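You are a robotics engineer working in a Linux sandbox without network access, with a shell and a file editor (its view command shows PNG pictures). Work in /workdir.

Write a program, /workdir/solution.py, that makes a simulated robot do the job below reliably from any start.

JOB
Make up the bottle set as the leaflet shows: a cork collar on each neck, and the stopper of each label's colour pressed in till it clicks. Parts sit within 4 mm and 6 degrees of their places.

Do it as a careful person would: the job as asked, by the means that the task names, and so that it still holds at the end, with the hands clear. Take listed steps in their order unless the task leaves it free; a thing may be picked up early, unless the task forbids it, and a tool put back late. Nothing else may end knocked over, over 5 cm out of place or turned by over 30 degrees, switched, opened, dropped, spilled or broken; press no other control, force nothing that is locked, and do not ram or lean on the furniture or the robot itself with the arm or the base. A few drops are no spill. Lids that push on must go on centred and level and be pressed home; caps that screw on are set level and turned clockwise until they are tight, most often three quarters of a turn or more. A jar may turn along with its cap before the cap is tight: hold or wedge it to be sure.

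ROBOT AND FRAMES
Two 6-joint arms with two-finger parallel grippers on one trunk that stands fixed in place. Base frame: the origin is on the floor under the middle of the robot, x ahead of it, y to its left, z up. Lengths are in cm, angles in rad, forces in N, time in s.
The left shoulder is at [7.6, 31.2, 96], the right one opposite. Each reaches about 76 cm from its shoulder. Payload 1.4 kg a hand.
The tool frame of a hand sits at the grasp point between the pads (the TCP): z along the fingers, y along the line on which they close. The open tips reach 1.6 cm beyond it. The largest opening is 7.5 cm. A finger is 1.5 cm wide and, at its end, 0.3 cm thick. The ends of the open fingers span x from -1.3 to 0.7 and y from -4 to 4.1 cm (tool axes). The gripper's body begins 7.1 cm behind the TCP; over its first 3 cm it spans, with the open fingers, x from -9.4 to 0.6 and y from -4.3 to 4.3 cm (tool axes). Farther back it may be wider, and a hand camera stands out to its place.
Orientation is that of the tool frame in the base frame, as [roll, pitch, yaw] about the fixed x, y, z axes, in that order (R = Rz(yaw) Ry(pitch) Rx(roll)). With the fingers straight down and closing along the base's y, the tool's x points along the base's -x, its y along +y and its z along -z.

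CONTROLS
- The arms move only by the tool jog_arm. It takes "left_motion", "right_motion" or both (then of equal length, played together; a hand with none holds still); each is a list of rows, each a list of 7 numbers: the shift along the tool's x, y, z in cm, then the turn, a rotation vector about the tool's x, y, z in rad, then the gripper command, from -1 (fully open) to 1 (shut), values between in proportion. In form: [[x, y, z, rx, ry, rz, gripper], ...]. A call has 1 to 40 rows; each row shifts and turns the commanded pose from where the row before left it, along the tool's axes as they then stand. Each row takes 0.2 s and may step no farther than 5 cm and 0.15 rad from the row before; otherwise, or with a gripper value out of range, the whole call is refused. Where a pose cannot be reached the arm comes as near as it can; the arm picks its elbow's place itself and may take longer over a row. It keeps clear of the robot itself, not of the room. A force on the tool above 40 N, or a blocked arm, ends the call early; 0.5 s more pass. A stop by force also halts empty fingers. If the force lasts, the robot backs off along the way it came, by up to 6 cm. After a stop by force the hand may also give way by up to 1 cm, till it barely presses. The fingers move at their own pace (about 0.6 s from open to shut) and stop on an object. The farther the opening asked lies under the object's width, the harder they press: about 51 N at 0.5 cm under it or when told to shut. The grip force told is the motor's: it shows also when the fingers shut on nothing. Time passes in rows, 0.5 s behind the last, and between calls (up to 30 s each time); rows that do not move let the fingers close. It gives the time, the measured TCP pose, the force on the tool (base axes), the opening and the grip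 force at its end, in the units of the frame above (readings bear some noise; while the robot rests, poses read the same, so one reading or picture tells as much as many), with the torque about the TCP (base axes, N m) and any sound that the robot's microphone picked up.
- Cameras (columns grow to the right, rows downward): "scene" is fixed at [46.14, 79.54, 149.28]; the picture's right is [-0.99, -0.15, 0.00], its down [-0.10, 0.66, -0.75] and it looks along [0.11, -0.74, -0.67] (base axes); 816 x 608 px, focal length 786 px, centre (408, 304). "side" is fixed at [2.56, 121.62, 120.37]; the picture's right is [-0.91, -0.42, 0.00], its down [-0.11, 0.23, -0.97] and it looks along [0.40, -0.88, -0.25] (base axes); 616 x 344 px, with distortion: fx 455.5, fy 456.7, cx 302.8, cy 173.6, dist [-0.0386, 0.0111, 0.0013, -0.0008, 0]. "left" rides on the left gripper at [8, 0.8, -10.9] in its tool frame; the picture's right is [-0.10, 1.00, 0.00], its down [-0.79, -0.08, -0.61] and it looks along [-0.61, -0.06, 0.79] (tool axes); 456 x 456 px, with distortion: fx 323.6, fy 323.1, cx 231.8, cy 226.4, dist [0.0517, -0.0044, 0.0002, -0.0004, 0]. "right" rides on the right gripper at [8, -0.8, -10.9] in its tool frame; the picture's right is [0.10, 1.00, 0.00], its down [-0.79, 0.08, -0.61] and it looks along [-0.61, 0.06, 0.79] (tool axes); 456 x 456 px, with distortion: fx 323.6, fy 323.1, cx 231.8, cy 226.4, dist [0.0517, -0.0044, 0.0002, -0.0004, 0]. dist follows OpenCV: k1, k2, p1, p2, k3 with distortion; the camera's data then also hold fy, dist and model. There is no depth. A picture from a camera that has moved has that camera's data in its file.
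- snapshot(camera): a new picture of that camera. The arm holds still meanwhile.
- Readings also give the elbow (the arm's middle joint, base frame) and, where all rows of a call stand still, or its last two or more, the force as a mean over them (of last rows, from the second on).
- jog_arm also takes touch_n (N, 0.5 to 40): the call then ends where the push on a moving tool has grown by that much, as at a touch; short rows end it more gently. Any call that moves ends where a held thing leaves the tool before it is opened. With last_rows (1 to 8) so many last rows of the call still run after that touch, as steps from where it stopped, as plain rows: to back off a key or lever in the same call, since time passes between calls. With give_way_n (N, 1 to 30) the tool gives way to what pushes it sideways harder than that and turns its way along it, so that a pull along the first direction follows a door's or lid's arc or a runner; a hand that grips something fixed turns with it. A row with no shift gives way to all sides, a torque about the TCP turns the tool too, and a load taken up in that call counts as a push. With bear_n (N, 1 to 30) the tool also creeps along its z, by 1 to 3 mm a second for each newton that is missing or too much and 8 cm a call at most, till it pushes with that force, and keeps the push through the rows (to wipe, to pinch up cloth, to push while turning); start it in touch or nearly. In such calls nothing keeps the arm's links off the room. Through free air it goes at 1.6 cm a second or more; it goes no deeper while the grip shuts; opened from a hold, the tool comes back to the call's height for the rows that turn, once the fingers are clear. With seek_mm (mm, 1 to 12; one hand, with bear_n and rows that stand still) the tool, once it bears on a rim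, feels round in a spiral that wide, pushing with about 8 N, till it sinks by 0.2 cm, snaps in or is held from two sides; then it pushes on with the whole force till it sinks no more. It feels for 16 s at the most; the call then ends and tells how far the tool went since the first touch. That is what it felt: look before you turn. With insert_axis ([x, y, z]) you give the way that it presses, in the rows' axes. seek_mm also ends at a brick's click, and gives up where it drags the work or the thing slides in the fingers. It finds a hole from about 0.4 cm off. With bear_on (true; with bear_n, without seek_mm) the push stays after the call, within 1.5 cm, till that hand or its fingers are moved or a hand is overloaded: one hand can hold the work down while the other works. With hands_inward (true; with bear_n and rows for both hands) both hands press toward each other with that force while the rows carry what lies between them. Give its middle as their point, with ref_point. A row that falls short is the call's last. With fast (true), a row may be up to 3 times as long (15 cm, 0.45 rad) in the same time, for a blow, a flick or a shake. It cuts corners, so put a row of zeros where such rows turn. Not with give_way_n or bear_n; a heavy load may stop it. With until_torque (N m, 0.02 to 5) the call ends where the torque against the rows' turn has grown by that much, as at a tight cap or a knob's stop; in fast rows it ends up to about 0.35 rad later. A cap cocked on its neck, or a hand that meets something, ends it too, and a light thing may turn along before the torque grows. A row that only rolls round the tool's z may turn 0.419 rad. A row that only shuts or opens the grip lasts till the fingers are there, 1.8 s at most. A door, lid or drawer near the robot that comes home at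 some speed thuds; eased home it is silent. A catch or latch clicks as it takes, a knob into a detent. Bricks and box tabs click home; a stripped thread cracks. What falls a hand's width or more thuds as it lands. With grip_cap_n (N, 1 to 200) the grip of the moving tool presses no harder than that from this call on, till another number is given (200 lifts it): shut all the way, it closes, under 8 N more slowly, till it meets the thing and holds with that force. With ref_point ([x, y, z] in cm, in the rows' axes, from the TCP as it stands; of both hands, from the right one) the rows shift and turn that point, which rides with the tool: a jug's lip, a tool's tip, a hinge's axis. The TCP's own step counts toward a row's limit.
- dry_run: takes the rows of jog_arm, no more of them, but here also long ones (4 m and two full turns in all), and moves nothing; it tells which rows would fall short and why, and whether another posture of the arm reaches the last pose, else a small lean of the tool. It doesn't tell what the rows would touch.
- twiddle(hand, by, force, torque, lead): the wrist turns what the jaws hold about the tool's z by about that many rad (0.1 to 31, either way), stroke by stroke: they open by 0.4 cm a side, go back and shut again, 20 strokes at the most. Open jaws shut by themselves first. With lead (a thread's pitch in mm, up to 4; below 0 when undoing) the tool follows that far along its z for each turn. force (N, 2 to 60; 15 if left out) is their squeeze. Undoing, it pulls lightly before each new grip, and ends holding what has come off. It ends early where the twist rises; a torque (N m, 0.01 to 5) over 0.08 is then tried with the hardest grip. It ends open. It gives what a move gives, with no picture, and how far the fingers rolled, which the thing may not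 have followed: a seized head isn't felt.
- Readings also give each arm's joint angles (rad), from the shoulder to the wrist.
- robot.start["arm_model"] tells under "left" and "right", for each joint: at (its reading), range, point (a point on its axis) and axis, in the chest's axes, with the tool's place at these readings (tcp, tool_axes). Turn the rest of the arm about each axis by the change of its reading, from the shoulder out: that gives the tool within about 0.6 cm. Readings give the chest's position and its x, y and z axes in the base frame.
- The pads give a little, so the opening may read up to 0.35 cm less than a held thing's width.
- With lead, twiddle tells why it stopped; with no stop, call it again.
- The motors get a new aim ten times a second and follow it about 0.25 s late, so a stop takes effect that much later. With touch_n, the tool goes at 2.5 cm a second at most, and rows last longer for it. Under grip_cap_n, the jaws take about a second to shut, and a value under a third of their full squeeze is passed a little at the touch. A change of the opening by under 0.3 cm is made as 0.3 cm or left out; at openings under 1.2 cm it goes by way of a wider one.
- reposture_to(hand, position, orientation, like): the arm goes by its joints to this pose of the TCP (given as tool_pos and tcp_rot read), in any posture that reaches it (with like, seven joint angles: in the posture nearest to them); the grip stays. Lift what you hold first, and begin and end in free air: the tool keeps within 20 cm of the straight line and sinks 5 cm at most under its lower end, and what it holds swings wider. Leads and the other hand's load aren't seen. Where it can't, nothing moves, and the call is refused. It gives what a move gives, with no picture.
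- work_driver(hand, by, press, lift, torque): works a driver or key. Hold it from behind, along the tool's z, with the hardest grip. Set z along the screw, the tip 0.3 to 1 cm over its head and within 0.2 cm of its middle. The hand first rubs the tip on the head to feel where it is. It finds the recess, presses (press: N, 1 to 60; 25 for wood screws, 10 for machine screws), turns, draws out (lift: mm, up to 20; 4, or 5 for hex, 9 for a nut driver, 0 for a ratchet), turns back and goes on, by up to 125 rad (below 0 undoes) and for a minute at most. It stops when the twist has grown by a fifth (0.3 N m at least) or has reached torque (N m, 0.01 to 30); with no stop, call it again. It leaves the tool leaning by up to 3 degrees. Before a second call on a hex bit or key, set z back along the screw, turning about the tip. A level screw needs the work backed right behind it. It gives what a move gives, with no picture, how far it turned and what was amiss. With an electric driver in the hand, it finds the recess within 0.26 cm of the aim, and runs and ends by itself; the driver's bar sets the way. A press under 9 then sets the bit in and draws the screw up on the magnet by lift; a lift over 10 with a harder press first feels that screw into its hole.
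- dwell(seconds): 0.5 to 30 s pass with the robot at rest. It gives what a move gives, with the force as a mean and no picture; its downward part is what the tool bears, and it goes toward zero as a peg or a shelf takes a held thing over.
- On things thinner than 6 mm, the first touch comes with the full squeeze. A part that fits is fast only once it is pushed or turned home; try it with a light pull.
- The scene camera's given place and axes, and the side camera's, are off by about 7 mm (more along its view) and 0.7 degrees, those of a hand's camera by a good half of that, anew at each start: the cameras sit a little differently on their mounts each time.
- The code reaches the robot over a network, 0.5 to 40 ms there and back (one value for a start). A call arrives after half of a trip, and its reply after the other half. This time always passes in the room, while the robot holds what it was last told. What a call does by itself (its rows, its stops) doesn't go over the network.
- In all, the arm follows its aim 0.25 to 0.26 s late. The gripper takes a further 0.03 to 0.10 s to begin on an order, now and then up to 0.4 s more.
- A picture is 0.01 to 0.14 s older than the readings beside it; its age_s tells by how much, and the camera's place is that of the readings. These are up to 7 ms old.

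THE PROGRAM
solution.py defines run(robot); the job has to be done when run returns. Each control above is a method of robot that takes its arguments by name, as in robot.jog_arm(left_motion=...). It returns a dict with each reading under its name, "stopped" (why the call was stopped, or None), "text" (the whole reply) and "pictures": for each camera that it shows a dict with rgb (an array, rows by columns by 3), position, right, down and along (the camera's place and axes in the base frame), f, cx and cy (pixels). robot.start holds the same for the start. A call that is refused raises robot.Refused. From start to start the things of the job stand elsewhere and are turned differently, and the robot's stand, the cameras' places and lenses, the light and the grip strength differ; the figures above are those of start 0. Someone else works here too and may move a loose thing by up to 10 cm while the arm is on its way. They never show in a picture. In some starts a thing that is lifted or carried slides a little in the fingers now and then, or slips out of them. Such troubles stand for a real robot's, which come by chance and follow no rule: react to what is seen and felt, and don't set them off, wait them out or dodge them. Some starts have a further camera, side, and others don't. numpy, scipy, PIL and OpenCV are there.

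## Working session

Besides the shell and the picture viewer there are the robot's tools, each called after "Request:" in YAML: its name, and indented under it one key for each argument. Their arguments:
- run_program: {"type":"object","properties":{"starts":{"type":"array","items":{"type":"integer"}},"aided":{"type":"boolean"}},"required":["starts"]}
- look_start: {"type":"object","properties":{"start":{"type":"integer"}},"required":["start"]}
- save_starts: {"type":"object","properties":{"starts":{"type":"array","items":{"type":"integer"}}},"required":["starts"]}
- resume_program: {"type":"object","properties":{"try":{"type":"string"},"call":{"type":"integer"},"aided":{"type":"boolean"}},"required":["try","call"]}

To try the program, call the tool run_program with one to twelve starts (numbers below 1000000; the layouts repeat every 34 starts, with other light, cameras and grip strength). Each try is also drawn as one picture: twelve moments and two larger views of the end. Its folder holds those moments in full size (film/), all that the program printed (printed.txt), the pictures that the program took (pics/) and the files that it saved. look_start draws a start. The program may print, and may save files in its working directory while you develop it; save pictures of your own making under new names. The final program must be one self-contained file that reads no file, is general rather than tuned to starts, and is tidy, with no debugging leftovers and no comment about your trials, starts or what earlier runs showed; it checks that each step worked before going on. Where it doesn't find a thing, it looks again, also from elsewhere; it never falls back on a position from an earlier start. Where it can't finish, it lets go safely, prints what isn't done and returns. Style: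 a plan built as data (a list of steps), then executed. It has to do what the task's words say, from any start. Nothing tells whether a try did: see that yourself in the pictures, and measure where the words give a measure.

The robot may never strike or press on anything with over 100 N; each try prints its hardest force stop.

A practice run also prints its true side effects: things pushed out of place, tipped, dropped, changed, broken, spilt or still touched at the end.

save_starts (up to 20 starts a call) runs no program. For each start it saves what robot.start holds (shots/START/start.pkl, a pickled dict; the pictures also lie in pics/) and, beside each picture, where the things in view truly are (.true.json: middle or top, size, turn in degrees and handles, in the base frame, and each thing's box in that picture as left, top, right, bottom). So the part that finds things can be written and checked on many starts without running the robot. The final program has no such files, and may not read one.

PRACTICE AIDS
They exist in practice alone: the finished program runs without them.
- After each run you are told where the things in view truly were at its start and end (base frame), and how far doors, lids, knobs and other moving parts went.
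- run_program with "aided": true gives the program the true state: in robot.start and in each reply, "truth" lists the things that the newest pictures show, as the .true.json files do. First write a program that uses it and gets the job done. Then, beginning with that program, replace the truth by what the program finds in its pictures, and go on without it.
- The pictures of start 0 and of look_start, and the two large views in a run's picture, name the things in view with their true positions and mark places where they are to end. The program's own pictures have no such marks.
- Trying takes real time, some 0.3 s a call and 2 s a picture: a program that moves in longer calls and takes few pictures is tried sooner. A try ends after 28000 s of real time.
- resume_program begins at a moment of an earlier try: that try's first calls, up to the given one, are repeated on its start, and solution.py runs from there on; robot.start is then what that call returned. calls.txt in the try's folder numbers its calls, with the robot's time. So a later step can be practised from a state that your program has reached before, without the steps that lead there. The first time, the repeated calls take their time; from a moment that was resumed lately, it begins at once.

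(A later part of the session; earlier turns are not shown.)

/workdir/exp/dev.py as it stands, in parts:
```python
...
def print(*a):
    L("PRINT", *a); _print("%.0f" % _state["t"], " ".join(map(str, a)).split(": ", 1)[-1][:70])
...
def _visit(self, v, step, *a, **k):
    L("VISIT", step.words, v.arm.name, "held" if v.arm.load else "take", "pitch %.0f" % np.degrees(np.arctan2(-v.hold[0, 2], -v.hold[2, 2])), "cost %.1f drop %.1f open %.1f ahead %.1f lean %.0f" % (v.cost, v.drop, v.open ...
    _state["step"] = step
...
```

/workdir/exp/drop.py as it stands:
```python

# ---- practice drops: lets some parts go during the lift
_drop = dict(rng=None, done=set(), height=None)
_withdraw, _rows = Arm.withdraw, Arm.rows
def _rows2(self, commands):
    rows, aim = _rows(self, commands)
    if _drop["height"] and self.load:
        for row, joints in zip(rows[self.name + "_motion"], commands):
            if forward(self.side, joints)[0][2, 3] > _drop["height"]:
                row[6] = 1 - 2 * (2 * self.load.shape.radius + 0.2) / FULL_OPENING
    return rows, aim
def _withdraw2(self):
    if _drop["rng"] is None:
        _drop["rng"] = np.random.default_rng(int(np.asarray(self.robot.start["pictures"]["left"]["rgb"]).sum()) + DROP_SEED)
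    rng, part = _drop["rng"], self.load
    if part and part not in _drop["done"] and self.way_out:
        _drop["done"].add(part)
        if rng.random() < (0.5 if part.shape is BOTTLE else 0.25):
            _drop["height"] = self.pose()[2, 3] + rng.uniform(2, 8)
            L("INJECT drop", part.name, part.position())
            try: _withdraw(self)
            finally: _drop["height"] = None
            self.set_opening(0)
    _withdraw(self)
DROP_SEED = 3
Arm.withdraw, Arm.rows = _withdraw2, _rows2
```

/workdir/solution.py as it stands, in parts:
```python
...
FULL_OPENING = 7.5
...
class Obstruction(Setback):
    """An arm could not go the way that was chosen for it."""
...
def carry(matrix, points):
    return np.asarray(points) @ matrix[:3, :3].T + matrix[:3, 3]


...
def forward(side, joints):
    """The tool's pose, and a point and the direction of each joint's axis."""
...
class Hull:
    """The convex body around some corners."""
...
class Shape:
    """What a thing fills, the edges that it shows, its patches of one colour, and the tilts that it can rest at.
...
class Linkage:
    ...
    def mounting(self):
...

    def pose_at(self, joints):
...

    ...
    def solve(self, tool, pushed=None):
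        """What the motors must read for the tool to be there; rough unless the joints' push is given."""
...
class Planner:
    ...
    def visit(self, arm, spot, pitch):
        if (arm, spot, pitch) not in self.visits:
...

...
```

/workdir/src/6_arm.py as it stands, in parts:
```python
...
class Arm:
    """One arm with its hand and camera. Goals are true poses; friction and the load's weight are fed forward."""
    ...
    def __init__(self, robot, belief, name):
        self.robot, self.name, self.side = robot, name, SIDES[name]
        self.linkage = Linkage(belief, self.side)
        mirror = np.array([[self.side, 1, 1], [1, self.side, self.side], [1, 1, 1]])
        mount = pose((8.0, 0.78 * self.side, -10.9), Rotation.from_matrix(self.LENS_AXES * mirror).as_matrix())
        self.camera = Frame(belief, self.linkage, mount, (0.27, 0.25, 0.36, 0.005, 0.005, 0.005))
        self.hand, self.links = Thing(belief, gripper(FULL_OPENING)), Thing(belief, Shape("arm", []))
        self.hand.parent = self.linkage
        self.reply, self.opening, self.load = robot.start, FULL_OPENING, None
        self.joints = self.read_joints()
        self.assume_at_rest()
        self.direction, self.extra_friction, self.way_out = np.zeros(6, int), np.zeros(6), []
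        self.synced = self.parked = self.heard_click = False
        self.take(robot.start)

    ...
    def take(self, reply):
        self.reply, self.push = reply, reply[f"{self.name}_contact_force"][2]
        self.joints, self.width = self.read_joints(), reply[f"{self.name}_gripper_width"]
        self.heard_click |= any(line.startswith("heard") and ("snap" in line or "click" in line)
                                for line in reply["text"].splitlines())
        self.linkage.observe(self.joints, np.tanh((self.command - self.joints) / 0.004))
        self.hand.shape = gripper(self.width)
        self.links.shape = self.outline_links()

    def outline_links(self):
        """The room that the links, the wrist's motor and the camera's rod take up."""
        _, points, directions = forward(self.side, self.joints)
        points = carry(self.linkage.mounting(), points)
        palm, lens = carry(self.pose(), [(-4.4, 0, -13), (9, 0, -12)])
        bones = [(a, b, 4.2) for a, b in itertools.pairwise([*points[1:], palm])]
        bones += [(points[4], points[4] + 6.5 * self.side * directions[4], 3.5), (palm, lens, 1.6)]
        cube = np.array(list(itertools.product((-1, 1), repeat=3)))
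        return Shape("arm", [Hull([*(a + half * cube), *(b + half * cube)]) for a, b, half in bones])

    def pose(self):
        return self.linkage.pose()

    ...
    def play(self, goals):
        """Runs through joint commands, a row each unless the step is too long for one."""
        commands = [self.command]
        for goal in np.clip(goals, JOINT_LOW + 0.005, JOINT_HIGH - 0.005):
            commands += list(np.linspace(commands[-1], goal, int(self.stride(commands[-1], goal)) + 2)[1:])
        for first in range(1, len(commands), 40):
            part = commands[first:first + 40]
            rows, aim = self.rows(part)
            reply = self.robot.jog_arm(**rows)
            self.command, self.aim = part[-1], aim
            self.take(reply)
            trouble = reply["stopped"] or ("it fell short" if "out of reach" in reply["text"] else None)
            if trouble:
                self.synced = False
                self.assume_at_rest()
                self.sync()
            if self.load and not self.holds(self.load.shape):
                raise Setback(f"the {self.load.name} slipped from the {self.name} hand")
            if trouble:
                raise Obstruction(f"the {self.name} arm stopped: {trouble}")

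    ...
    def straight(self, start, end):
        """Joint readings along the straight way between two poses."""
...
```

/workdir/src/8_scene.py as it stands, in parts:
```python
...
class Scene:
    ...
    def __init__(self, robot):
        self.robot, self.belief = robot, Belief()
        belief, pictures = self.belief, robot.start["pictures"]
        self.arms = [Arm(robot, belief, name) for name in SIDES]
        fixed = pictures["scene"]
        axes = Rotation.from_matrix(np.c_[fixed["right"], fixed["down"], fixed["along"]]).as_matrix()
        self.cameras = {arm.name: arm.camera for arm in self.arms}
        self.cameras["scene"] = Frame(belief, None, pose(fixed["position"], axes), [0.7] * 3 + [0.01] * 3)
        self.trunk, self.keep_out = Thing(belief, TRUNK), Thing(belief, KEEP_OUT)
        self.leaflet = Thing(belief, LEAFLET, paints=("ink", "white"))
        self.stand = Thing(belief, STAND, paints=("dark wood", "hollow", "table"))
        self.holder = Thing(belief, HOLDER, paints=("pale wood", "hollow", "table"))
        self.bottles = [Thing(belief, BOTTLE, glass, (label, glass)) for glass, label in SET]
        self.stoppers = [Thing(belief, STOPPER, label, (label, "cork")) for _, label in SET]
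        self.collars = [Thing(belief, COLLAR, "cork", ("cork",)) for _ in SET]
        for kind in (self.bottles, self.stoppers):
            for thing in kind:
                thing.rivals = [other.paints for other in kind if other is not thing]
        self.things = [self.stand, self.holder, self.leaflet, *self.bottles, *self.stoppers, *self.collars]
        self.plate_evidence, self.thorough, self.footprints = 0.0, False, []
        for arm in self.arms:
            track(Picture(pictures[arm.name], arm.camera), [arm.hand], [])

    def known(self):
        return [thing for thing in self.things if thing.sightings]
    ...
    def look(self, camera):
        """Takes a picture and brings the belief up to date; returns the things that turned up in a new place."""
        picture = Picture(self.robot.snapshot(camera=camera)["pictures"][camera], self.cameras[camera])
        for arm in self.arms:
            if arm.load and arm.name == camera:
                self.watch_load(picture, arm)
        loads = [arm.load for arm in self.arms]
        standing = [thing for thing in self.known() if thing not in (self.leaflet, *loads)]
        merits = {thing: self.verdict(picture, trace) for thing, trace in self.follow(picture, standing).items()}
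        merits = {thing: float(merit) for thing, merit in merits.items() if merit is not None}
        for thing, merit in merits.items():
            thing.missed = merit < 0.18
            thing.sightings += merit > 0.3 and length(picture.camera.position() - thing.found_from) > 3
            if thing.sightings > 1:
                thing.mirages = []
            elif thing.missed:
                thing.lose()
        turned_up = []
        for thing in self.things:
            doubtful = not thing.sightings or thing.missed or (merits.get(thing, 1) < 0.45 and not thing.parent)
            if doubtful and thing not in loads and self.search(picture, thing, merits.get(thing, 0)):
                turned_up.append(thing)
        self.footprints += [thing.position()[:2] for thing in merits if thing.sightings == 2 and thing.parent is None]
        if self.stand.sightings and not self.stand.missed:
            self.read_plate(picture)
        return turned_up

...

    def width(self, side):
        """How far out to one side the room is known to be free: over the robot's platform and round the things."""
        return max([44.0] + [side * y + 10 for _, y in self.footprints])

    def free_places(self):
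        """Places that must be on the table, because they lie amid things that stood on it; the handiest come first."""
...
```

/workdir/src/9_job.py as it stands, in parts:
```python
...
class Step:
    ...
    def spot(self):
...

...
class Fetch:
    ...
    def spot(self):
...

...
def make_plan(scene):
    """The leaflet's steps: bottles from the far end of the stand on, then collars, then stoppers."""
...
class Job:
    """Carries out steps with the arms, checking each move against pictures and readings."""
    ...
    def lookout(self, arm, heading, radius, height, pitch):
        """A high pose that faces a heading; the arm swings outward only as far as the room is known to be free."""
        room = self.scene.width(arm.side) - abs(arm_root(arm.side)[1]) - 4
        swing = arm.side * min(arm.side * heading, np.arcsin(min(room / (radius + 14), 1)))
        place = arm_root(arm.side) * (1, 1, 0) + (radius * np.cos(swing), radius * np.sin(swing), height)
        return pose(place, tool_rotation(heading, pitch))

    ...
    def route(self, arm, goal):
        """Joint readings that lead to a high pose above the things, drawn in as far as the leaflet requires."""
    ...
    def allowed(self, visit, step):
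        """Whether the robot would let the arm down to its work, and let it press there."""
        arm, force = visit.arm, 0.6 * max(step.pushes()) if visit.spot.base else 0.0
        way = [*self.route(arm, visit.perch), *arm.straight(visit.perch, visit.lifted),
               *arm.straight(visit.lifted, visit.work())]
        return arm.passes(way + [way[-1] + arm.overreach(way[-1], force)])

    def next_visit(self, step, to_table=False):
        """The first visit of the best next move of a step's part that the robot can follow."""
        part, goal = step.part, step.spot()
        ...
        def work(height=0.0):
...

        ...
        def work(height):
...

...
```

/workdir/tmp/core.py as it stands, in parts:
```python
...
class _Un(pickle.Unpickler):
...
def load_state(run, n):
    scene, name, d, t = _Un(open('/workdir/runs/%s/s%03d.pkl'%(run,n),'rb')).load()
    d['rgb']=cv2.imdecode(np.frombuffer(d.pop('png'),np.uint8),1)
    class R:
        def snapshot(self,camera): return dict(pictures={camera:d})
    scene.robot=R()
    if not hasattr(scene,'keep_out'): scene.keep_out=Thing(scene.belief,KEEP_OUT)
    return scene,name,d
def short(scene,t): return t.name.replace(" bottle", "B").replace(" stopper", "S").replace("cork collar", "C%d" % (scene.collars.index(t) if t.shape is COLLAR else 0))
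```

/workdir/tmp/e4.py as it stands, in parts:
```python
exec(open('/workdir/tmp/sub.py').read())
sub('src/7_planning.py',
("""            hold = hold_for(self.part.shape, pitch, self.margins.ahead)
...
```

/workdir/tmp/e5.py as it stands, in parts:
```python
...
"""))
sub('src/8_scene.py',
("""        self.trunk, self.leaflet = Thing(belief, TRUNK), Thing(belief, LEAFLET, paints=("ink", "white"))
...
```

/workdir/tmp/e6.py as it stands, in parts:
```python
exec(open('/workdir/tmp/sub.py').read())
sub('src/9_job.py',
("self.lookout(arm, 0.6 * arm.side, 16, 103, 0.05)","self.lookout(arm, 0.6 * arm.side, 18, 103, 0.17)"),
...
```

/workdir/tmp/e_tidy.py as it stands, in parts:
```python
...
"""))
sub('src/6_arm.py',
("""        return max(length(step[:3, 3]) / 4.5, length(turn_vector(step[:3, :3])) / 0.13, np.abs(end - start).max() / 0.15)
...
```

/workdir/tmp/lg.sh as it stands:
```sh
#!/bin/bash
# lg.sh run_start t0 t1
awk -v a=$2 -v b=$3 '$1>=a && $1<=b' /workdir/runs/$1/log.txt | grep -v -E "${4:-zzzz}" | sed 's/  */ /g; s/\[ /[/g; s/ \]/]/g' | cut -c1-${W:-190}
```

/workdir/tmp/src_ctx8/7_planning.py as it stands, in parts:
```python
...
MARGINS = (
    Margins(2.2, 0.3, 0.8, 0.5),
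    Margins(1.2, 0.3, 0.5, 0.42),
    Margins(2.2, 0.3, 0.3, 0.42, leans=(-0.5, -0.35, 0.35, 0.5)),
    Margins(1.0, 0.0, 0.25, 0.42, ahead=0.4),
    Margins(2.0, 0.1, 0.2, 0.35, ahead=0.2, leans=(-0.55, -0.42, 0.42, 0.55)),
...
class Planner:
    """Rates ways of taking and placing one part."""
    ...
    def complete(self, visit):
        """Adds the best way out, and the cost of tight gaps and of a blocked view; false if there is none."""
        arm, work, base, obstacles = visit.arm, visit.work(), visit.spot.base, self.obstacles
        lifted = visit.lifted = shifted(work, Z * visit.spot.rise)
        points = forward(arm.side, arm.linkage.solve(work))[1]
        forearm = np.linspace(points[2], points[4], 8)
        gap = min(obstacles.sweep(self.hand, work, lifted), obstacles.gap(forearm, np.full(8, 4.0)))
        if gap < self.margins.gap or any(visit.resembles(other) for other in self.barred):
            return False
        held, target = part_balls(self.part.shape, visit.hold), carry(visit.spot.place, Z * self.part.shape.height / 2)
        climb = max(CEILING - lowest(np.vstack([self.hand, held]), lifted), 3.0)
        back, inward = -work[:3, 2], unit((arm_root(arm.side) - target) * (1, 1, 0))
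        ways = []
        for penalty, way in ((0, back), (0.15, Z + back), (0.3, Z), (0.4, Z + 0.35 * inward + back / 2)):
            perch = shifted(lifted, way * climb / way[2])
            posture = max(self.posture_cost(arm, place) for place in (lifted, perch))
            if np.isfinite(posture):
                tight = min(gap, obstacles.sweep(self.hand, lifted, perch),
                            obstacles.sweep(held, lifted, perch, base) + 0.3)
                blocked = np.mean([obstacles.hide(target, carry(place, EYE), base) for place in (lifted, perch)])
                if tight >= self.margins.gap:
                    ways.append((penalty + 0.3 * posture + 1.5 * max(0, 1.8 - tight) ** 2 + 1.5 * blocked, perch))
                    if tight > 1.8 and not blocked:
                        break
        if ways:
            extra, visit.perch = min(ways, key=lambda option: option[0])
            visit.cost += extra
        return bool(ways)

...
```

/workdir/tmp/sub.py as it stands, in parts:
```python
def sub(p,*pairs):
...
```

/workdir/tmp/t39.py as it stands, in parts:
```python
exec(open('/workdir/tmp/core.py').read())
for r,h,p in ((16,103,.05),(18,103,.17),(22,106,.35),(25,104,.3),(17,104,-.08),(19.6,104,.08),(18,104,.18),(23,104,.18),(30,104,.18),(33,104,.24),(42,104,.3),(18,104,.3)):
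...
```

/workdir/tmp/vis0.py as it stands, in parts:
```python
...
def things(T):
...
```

View /workdir/tmp/a.png

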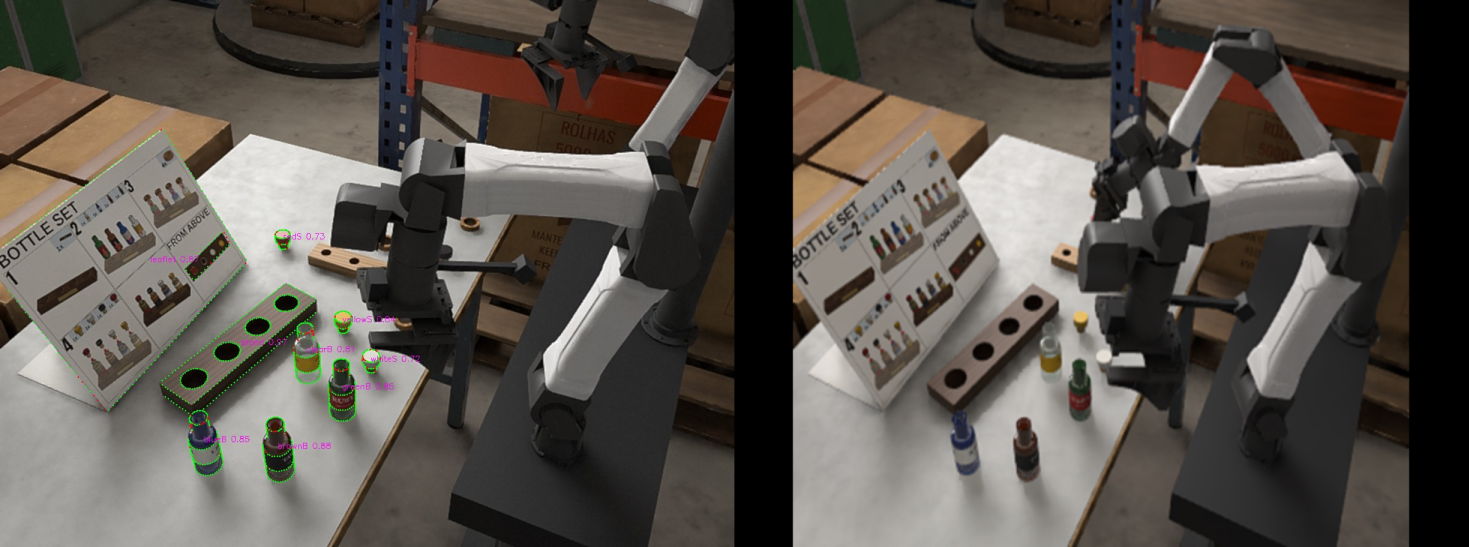

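```bash
cd /workdir; cat > /tmp/e.py <<'E'
exec(open('/workdir/tmp/sub.py').read())
sub('src/6_arm.py',
('''        self.reply, self.opening, self.load = robot.start, FULL_OPENING, None
''','''        self.reply, self.opening, self.load = robot.start, FULL_OPENING, None
        self.room = 44.0  # how far out to its side the room is known to be free
'''),
('''    def outline_links(self):
        """The room that the links, the wrist's motor and the camera's rod take up."""
        _, points, directions = forward(self.side, self.joints)
        points = carry(self.linkage.mounting(), points)
        palm, lens = carry(self.pose(), [(-4.4, 0, -13), (9, 0, -12)])
        bones = [(a, b, 4.2) for a, b in itertools.pairwise([*points[1:], palm])]
        bones += [(points[4], points[4] + 6.5 * self.side * directions[4], 3.5), (palm, lens, 1.6)]
        cube = np.array(list(itertools.product((-1, 1), repeat=3)))
        return Shape("arm", [Hull([*(a + half * cube), *(b + half * cube)]) for a, b, half in bones])
''','''    def bones(self, joints):
        """Ends and half widths of the links, the wrist's motor and the camera's rod."""
        _, points, directions = forward(self.side, joints)
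        points = carry(self.linkage.mounting(), points)
        palm, lens = carry(self.linkage.pose_at(joints), [(-4.4, 0, -13), (9, 0, -12)])
        links = [(a, b, 4.2) for a, b in itertools.pairwise([*points[1:], palm])]
        return links + [(points[4], points[4] + 6.5 * self.side * directions[4], 3.5), (palm, lens, 1.6)]

    def overhang(self, joints):
        """How far the arm reaches out to where furniture may stand."""
        return max(0, *(self.side * end[1] + half - self.room - 2 for _, end, half in self.bones(joints)))
'''),
('''        self.links.shape = self.outline_links()
''','''        cube = np.array(list(itertools.product((-1, 1), repeat=3)))
        self.links.shape = Shape("arm", [Hull([*(a + half * cube), *(b + half * cube)])
                                         for a, b, half in self.bones(self.joints)])
'''))
sub('src/8_scene.py',
('''        if self.stand.sightings and not self.stand.missed:
''','''        for arm in self.arms:
            arm.room = max([arm.room] + [arm.side * y + 10 for _, y in self.footprints])
        if self.stand.sightings and not self.stand.missed:
'''),
('''    def width(self, side):
        """How far out to one side the room is known to be free: over the robot's platform and round the things."""
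        return max([44.0] + [side * y + 10 for _, y in self.footprints])

''',''))
sub('src/9_job.py',("self.scene.width(arm.side)","arm.room"))
sub('src/7_planning.py',
('''                if tight >= self.margins.gap:
                    ways.append((penalty + 0.3 * posture + 1.5 * max(0, 1.8 - tight) ** 2 + 1.5 * blocked, perch))
                    if tight > 1.8 and not blocked:
                        break
''','''                overhang = max(arm.overhang(arm.linkage.solve(place)) for place in (lifted, perch))
                risks = 1.5 * max(0, 1.8 - tight) ** 2 + 1.5 * blocked + 0.35 * overhang
                if tight >= self.margins.gap:
                    ways.append((penalty + 0.3 * posture + risks, perch))
                    if not risks:
                        break
'''),
("the cost of tight gaps and of a blocked view; false","the cost of tight gaps, a blocked view and overhang; false"))
sub('tmp/core.py',("    scene.robot=R()\n","    scene.robot=R()\n    for a in scene.arms:\n        if not hasattr(a,'room'): a.room=max([44.]+[a.side*y+10 for _,y in scene.footprints])\n"))
E
python3 /tmp/e.py; ./build.sh; awk 'length>120' solution.py; cat tmp/t4.py
```

```text
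2051 solution.py
from core import *
class Fake:
    def __init__(s,i): s.start=pickle.load(open(f'/workdir/shots/{i}/start.pkl','rb'))
def world(i):
    J=Job(Fake(i));S=J.scene;cs=list(S.collars)
    S.leaflet.attach(None,pose((max(t["centre"][0] for t in allt[i])+4,5,74),turn(-Z*np.pi/2)),np.zeros(6))
    for t in allt[i]:
        sh=shape_of(t['name']) or LEAFLET;P=true_pose(t)@pose((0,-9.65*(sh is LEAFLET),0))
        th=cs.pop() if sh is COLLAR else [x for x in S.things if x.shape is sh and (not sh.walls or x.name.split()[0]==t['name'].split()[0])][0]
        if t['tilt'] and sh.walls: P=sh.resting(sh.tilts[1],1.,P[:2,3])
        th.attach(None,P,np.zeros(6));th.sightings=2
    S.footprints=[t.position()[:2] for t in S.things if t.sightings];return J
if __name__=='__main__':
  for a in sys.argv[1:]:
    i,bent=(a+':0').split(':')[:2]; i=int(i)
    J=world(i);S=J.scene;out=[];t0=time.time()
    for arm in J.arms: J.belief.mean[arm.linkage.root.block.start:arm.linkage.terms[0].stop]+=float(bent)*np.array(Linkage.BENT_WRIST)
    for st in make_plan(S):
        if not st.base and not st.due(): continue
        o='' if st.base else 'F:'
        for k in range(4):
            for tiers,(lv,play) in itertools.product(((0,1,2),),enumerate(MARGINS)):
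                v=Planner(J.arms,S.obstacles(),st.part,play).next_visits(Spot(st.part.pose(),leans=play.leans),st.spot(),S.free_places(),tiers)
                if v: break
            if not v: o+='---';break
            o+='%s%+d%s'%(v[0].arm.name[0],round(np.degrees(np.arctan2(-v[0].hold[0,2],-v[0].hold[2,2]))),'*%d'%lv if lv else '')+('(%.0f)'%(v[0].cost+v[1].cost) if v[0].cost+v[1].cost>1.5 else '')
            if abs(v[0].work()[2,1])>.2: o+='L%.0f'%np.degrees(np.arcsin(v[0].work()[2,1]))
            if v[1].spot.base: st.part.attach(st.base,pose(st.seat),np.zeros(6));break
            st.part.attach(None,v[1].spot.place,np.zeros(6));o+='>%d,%d'%tuple(v[1].spot.place[:2,3])
            if not st.base: break
        out.append(o)
    print(a,' '.join(out),'%.0fs'%(time.time()-t0),flush=True)
```

```bash
cd /workdir/tmp; export OMP_NUM_THREADS=1 OPENBLAS_NUM_THREADS=1; python3 - <<'E'
s=open('t4.py').read()
s=s.replace("if t.sightings];return J","if t.sightings]\n    for a in J.arms: a.room=max([44.]+[a.side*y+10 for _,y in S.footprints]) if not __import__('os').environ.get('FREE') else 200\n    return J")
open('t4.py','w').write(s)
E
(FREE=1 python3 t4.py $(seq 0 33) > p_old.txt 2>&1 &); timeout 570 python3 t4.py $(seq 0 33) > p_new.txt 2>&1; wc -l p_old.txt p_new.txt
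```

```text
  33 p_old.txt
  34 p_new.txt
  67 total
```

```bash
cd /workdir/tmp; sleep 15; python3 - <<'E'
for a,b in zip(open('p_old.txt'),open('p_new.txt')):
    a,b=a.split(),b.split()
    d=[(x,y) for x,y in zip(a[1:-1],b[1:-1]) if x!=y]
    print(a[0],a[-1],b[-1],' '.join('%s => %s;'%p for p in d), 'DEAD' if '---' in ''.join(b) else '')
E
```

```text
0 7s 7s  
1 15s 15s  
2 9s 9s  
3 19s 19s  
4 12s 12s  
5 17s 17s  
6 12s 12s  
7 13s 12s  
8 9s 9s r+30 => r+25; 
9 7s 7s  
10 7s 6s  
11 8s 8s  
12 12s 12s  
13 8s 7s  
14 13s 13s  
15 14s 13s  
16 11s 11s  
17 7s 7s  
18 14s 14s  
19 10s 10s  
20 12s 12s  
21 10s 10s  
22 15s 15s  
23 22s 22s  
24 11s 11s  
25 12s 12s  
26 11s 10s  
27 6s 6s  
28 12s 12s  
29 26s 26s  
30 18s 17s  
31 8s 8s  
32 7s 7s  
33 8s 8s  
```

```bash
cd /workdir/tmp; export OMP_NUM_THREADS=1 OPENBLAS_NUM_THREADS=1; cat > t45.py <<'E'
from core import *
scene,name,d=load_state(sys.argv[1],int(sys.argv[2])); scene.look(name)
J=Job.__new__(Job); J.scene,J.arms,J.belief,J.failed,J.barred=scene,scene.arms,scene.belief,[],[]
J.clear_for=lambda a:None; J.allowed=lambda v,s:True
_nv=Planner.next_visits
def nv(self,*a):
    r=_nv(self,*a)
    for v in r: print('  ',MARGINS.index(self.margins),v.arm.name,'pitch %.0f'%np.degrees(np.arctan2(-v.hold[0,2],-v.hold[2,2])),'cost %.1f'%v.cost,v.spot.place[:3,3].round(1),v.arm.linkage.solve(v.work()).round(2),'over %.1f'%v.arm.overhang(v.arm.linkage.solve(v.perch)))
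    return r
Planner.next_visits=nv
st=[s for s in make_plan(scene) if s.base and short(scene,s.part)==sys.argv[3]][0]
t0=time.time()
try: J.next_visit(st)
except Setback as e: print(e)
print('%.0fs'%(time.time()-t0))
E
python3 t45.py 031_start51 19 clearB; python3 t45.py 031_start51 22 clearB; cd ..; W=200 tmp/lg.sh 031_start51 100 128 'glide|set_op'; W=220 tmp/lg.sh 031_start52 75 90 'glide|set_op'; W=220 tmp/lg.sh 031_start52 255 300 'glide|set_op'
```

```text
   0 left pitch 140 cost 2.8 [ 52.  -19.4  76.1] [ 0.87  1.33  0.81 -0.04  1.32 -0.79] over 0.0
0s
   0 right pitch 45 cost 1.0 [ 52.2 -19.9  76.1] [-0.26  1.    1.59  0.57  0.77  1.55] over 0.0
   0 right pitch 45 cost 0.0 [47.  5. 74.] [ 0.71  0.71  1.79 -0.17  1.56  0.05] over 0.0
1s
 100.4 PRINT stand the clear bottle in its hole: the clear bottle slipped from the left hand
 105.8 look 15 left stand:0.89 holder:0.88 greenB:0.87 brownB:0.87 blueB:0.88 redS:0.64 whiteS:0.79 yellowS:0.78 C0:0.90 C1:0.77 C3:0.75 NEW clearB[54.06 27.39 77.48]tilt76
 115.0 look 16 left stand:0.98 holder:0.91 greenB:0.91 brownB:0.90 blueB:0.89 clearB:0.75 redS:0.73 whiteS:0.65 yellowS:0.89 C0:0.88 
 115.0 VISIT stand the clear bottle in its hole left take pitch 140 cost 2.9 drop 0.0 open 6.4 ahead 0.3 lean -7 at [48.82 25.85 76.17] q [0.31 0.68 2.14 -0.51 2.43 0.81] cpu 37
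 123.4 look 17 left blueB:0.90 
 126.8 look 18 left blueB:0.87 clearB:0.67 
 75.2 PRINT stand the clear bottle in its hole: the clear bottle slipped from the left hand
 80.5 look 13 left stand:0.90 greenB:0.72 brownB:0.88 blueB:0.76 redS:0.76 NEW clearB[31.37 34.18 76.12]tilt90
 87.2 look 14 scene stand:0.86 holder:0.94 greenB:0.73 brownB:0.90 blueB:0.90 clearB:0.69 redS:0.72 blackS:0.85 whiteS:0.75 yellowS:0.79 C0:0.87 C1:0.85 C2:0.82 C3:0.86 
 87.2 PRINT stand the clear bottle in its hole: no hand has a way for the clear bottle
 255.2 look 38 left greenB:0.83 clearB:0.75 
 257.9 DOUBT 1 [-0.12 0.74 1.83 0.95 1.73 0.36]
 257.9 look 39 left clearB:0.69 
 263.0 look 40 left clearB:0.62 greenB:0.78 
 263.0 hold [0.62 -0.02 1.31] pitch 72.1 w 4.02
 263.0 PRINT stand the clear bottle in its hole: no hand has a way for the clear bottle
 265.8 PRINT stand the clear bottle in its hole: no hand has a way for the clear bottle
 278.4 look 41 left stand:0.94 holder:0.97 greenB:0.81 brownB:0.84 blueB:0.84 redS:0.81 blackS:0.83 C0:0.92 C1:0.80 C2:0.78 NEW clearB[29.64 31.86 76.12]tilt90
 284.6 look 42 left stand:0.91 greenB:0.81 brownB:0.84 blueB:0.85 clearB:0.62 redS:0.79 
 284.6 VISIT stand the clear bottle in its hole left take pitch 61 cost 3.6 drop 0.0 open 6.4 ahead -0.0 lean 0 at [24.64 29.33 76.12] q [-0.21 0.8 1.84 0.96 1.45 0.17] cpu 76
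 292.2 look 43 left greenB:0.82 brownB:0.84 clearB:0.62 
 294.9 look 44 left clearB:0.70 
```

```bash
cd /workdir; cat > /tmp/e.py <<'E'
exec(open('/workdir/tmp/sub.py').read())
sub('src/6_arm.py',
('''            reply = self.robot.jog_arm(**rows)
''','''            try:
                reply = self.robot.jog_arm(**rows)
            except self.robot.Refused as refusal:
                raise Obstruction(f"the {self.name} arm's move was refused: {refusal}") from refusal
'''))
sub('src/9_job.py',
('''        way = [*self.route(arm, visit.perch), *arm.straight(visit.perch, visit.lifted),
               *arm.straight(visit.lifted, visit.work())]
''','''        try:
            way = [*self.route(arm, visit.perch), *arm.straight(visit.perch, visit.lifted),
                   *arm.straight(visit.lifted, visit.work())]
        except Obstruction:
            return False
'''))
E
python3 /tmp/e.py; sed -i 's/^DROP_SEED = 3/DROP_SEED = 4/' exp/drop.py; ./build.sh exp/dev.py exp/drop.py; python3 -m py_compile solution.py
```

```text
2196 solution.py
```

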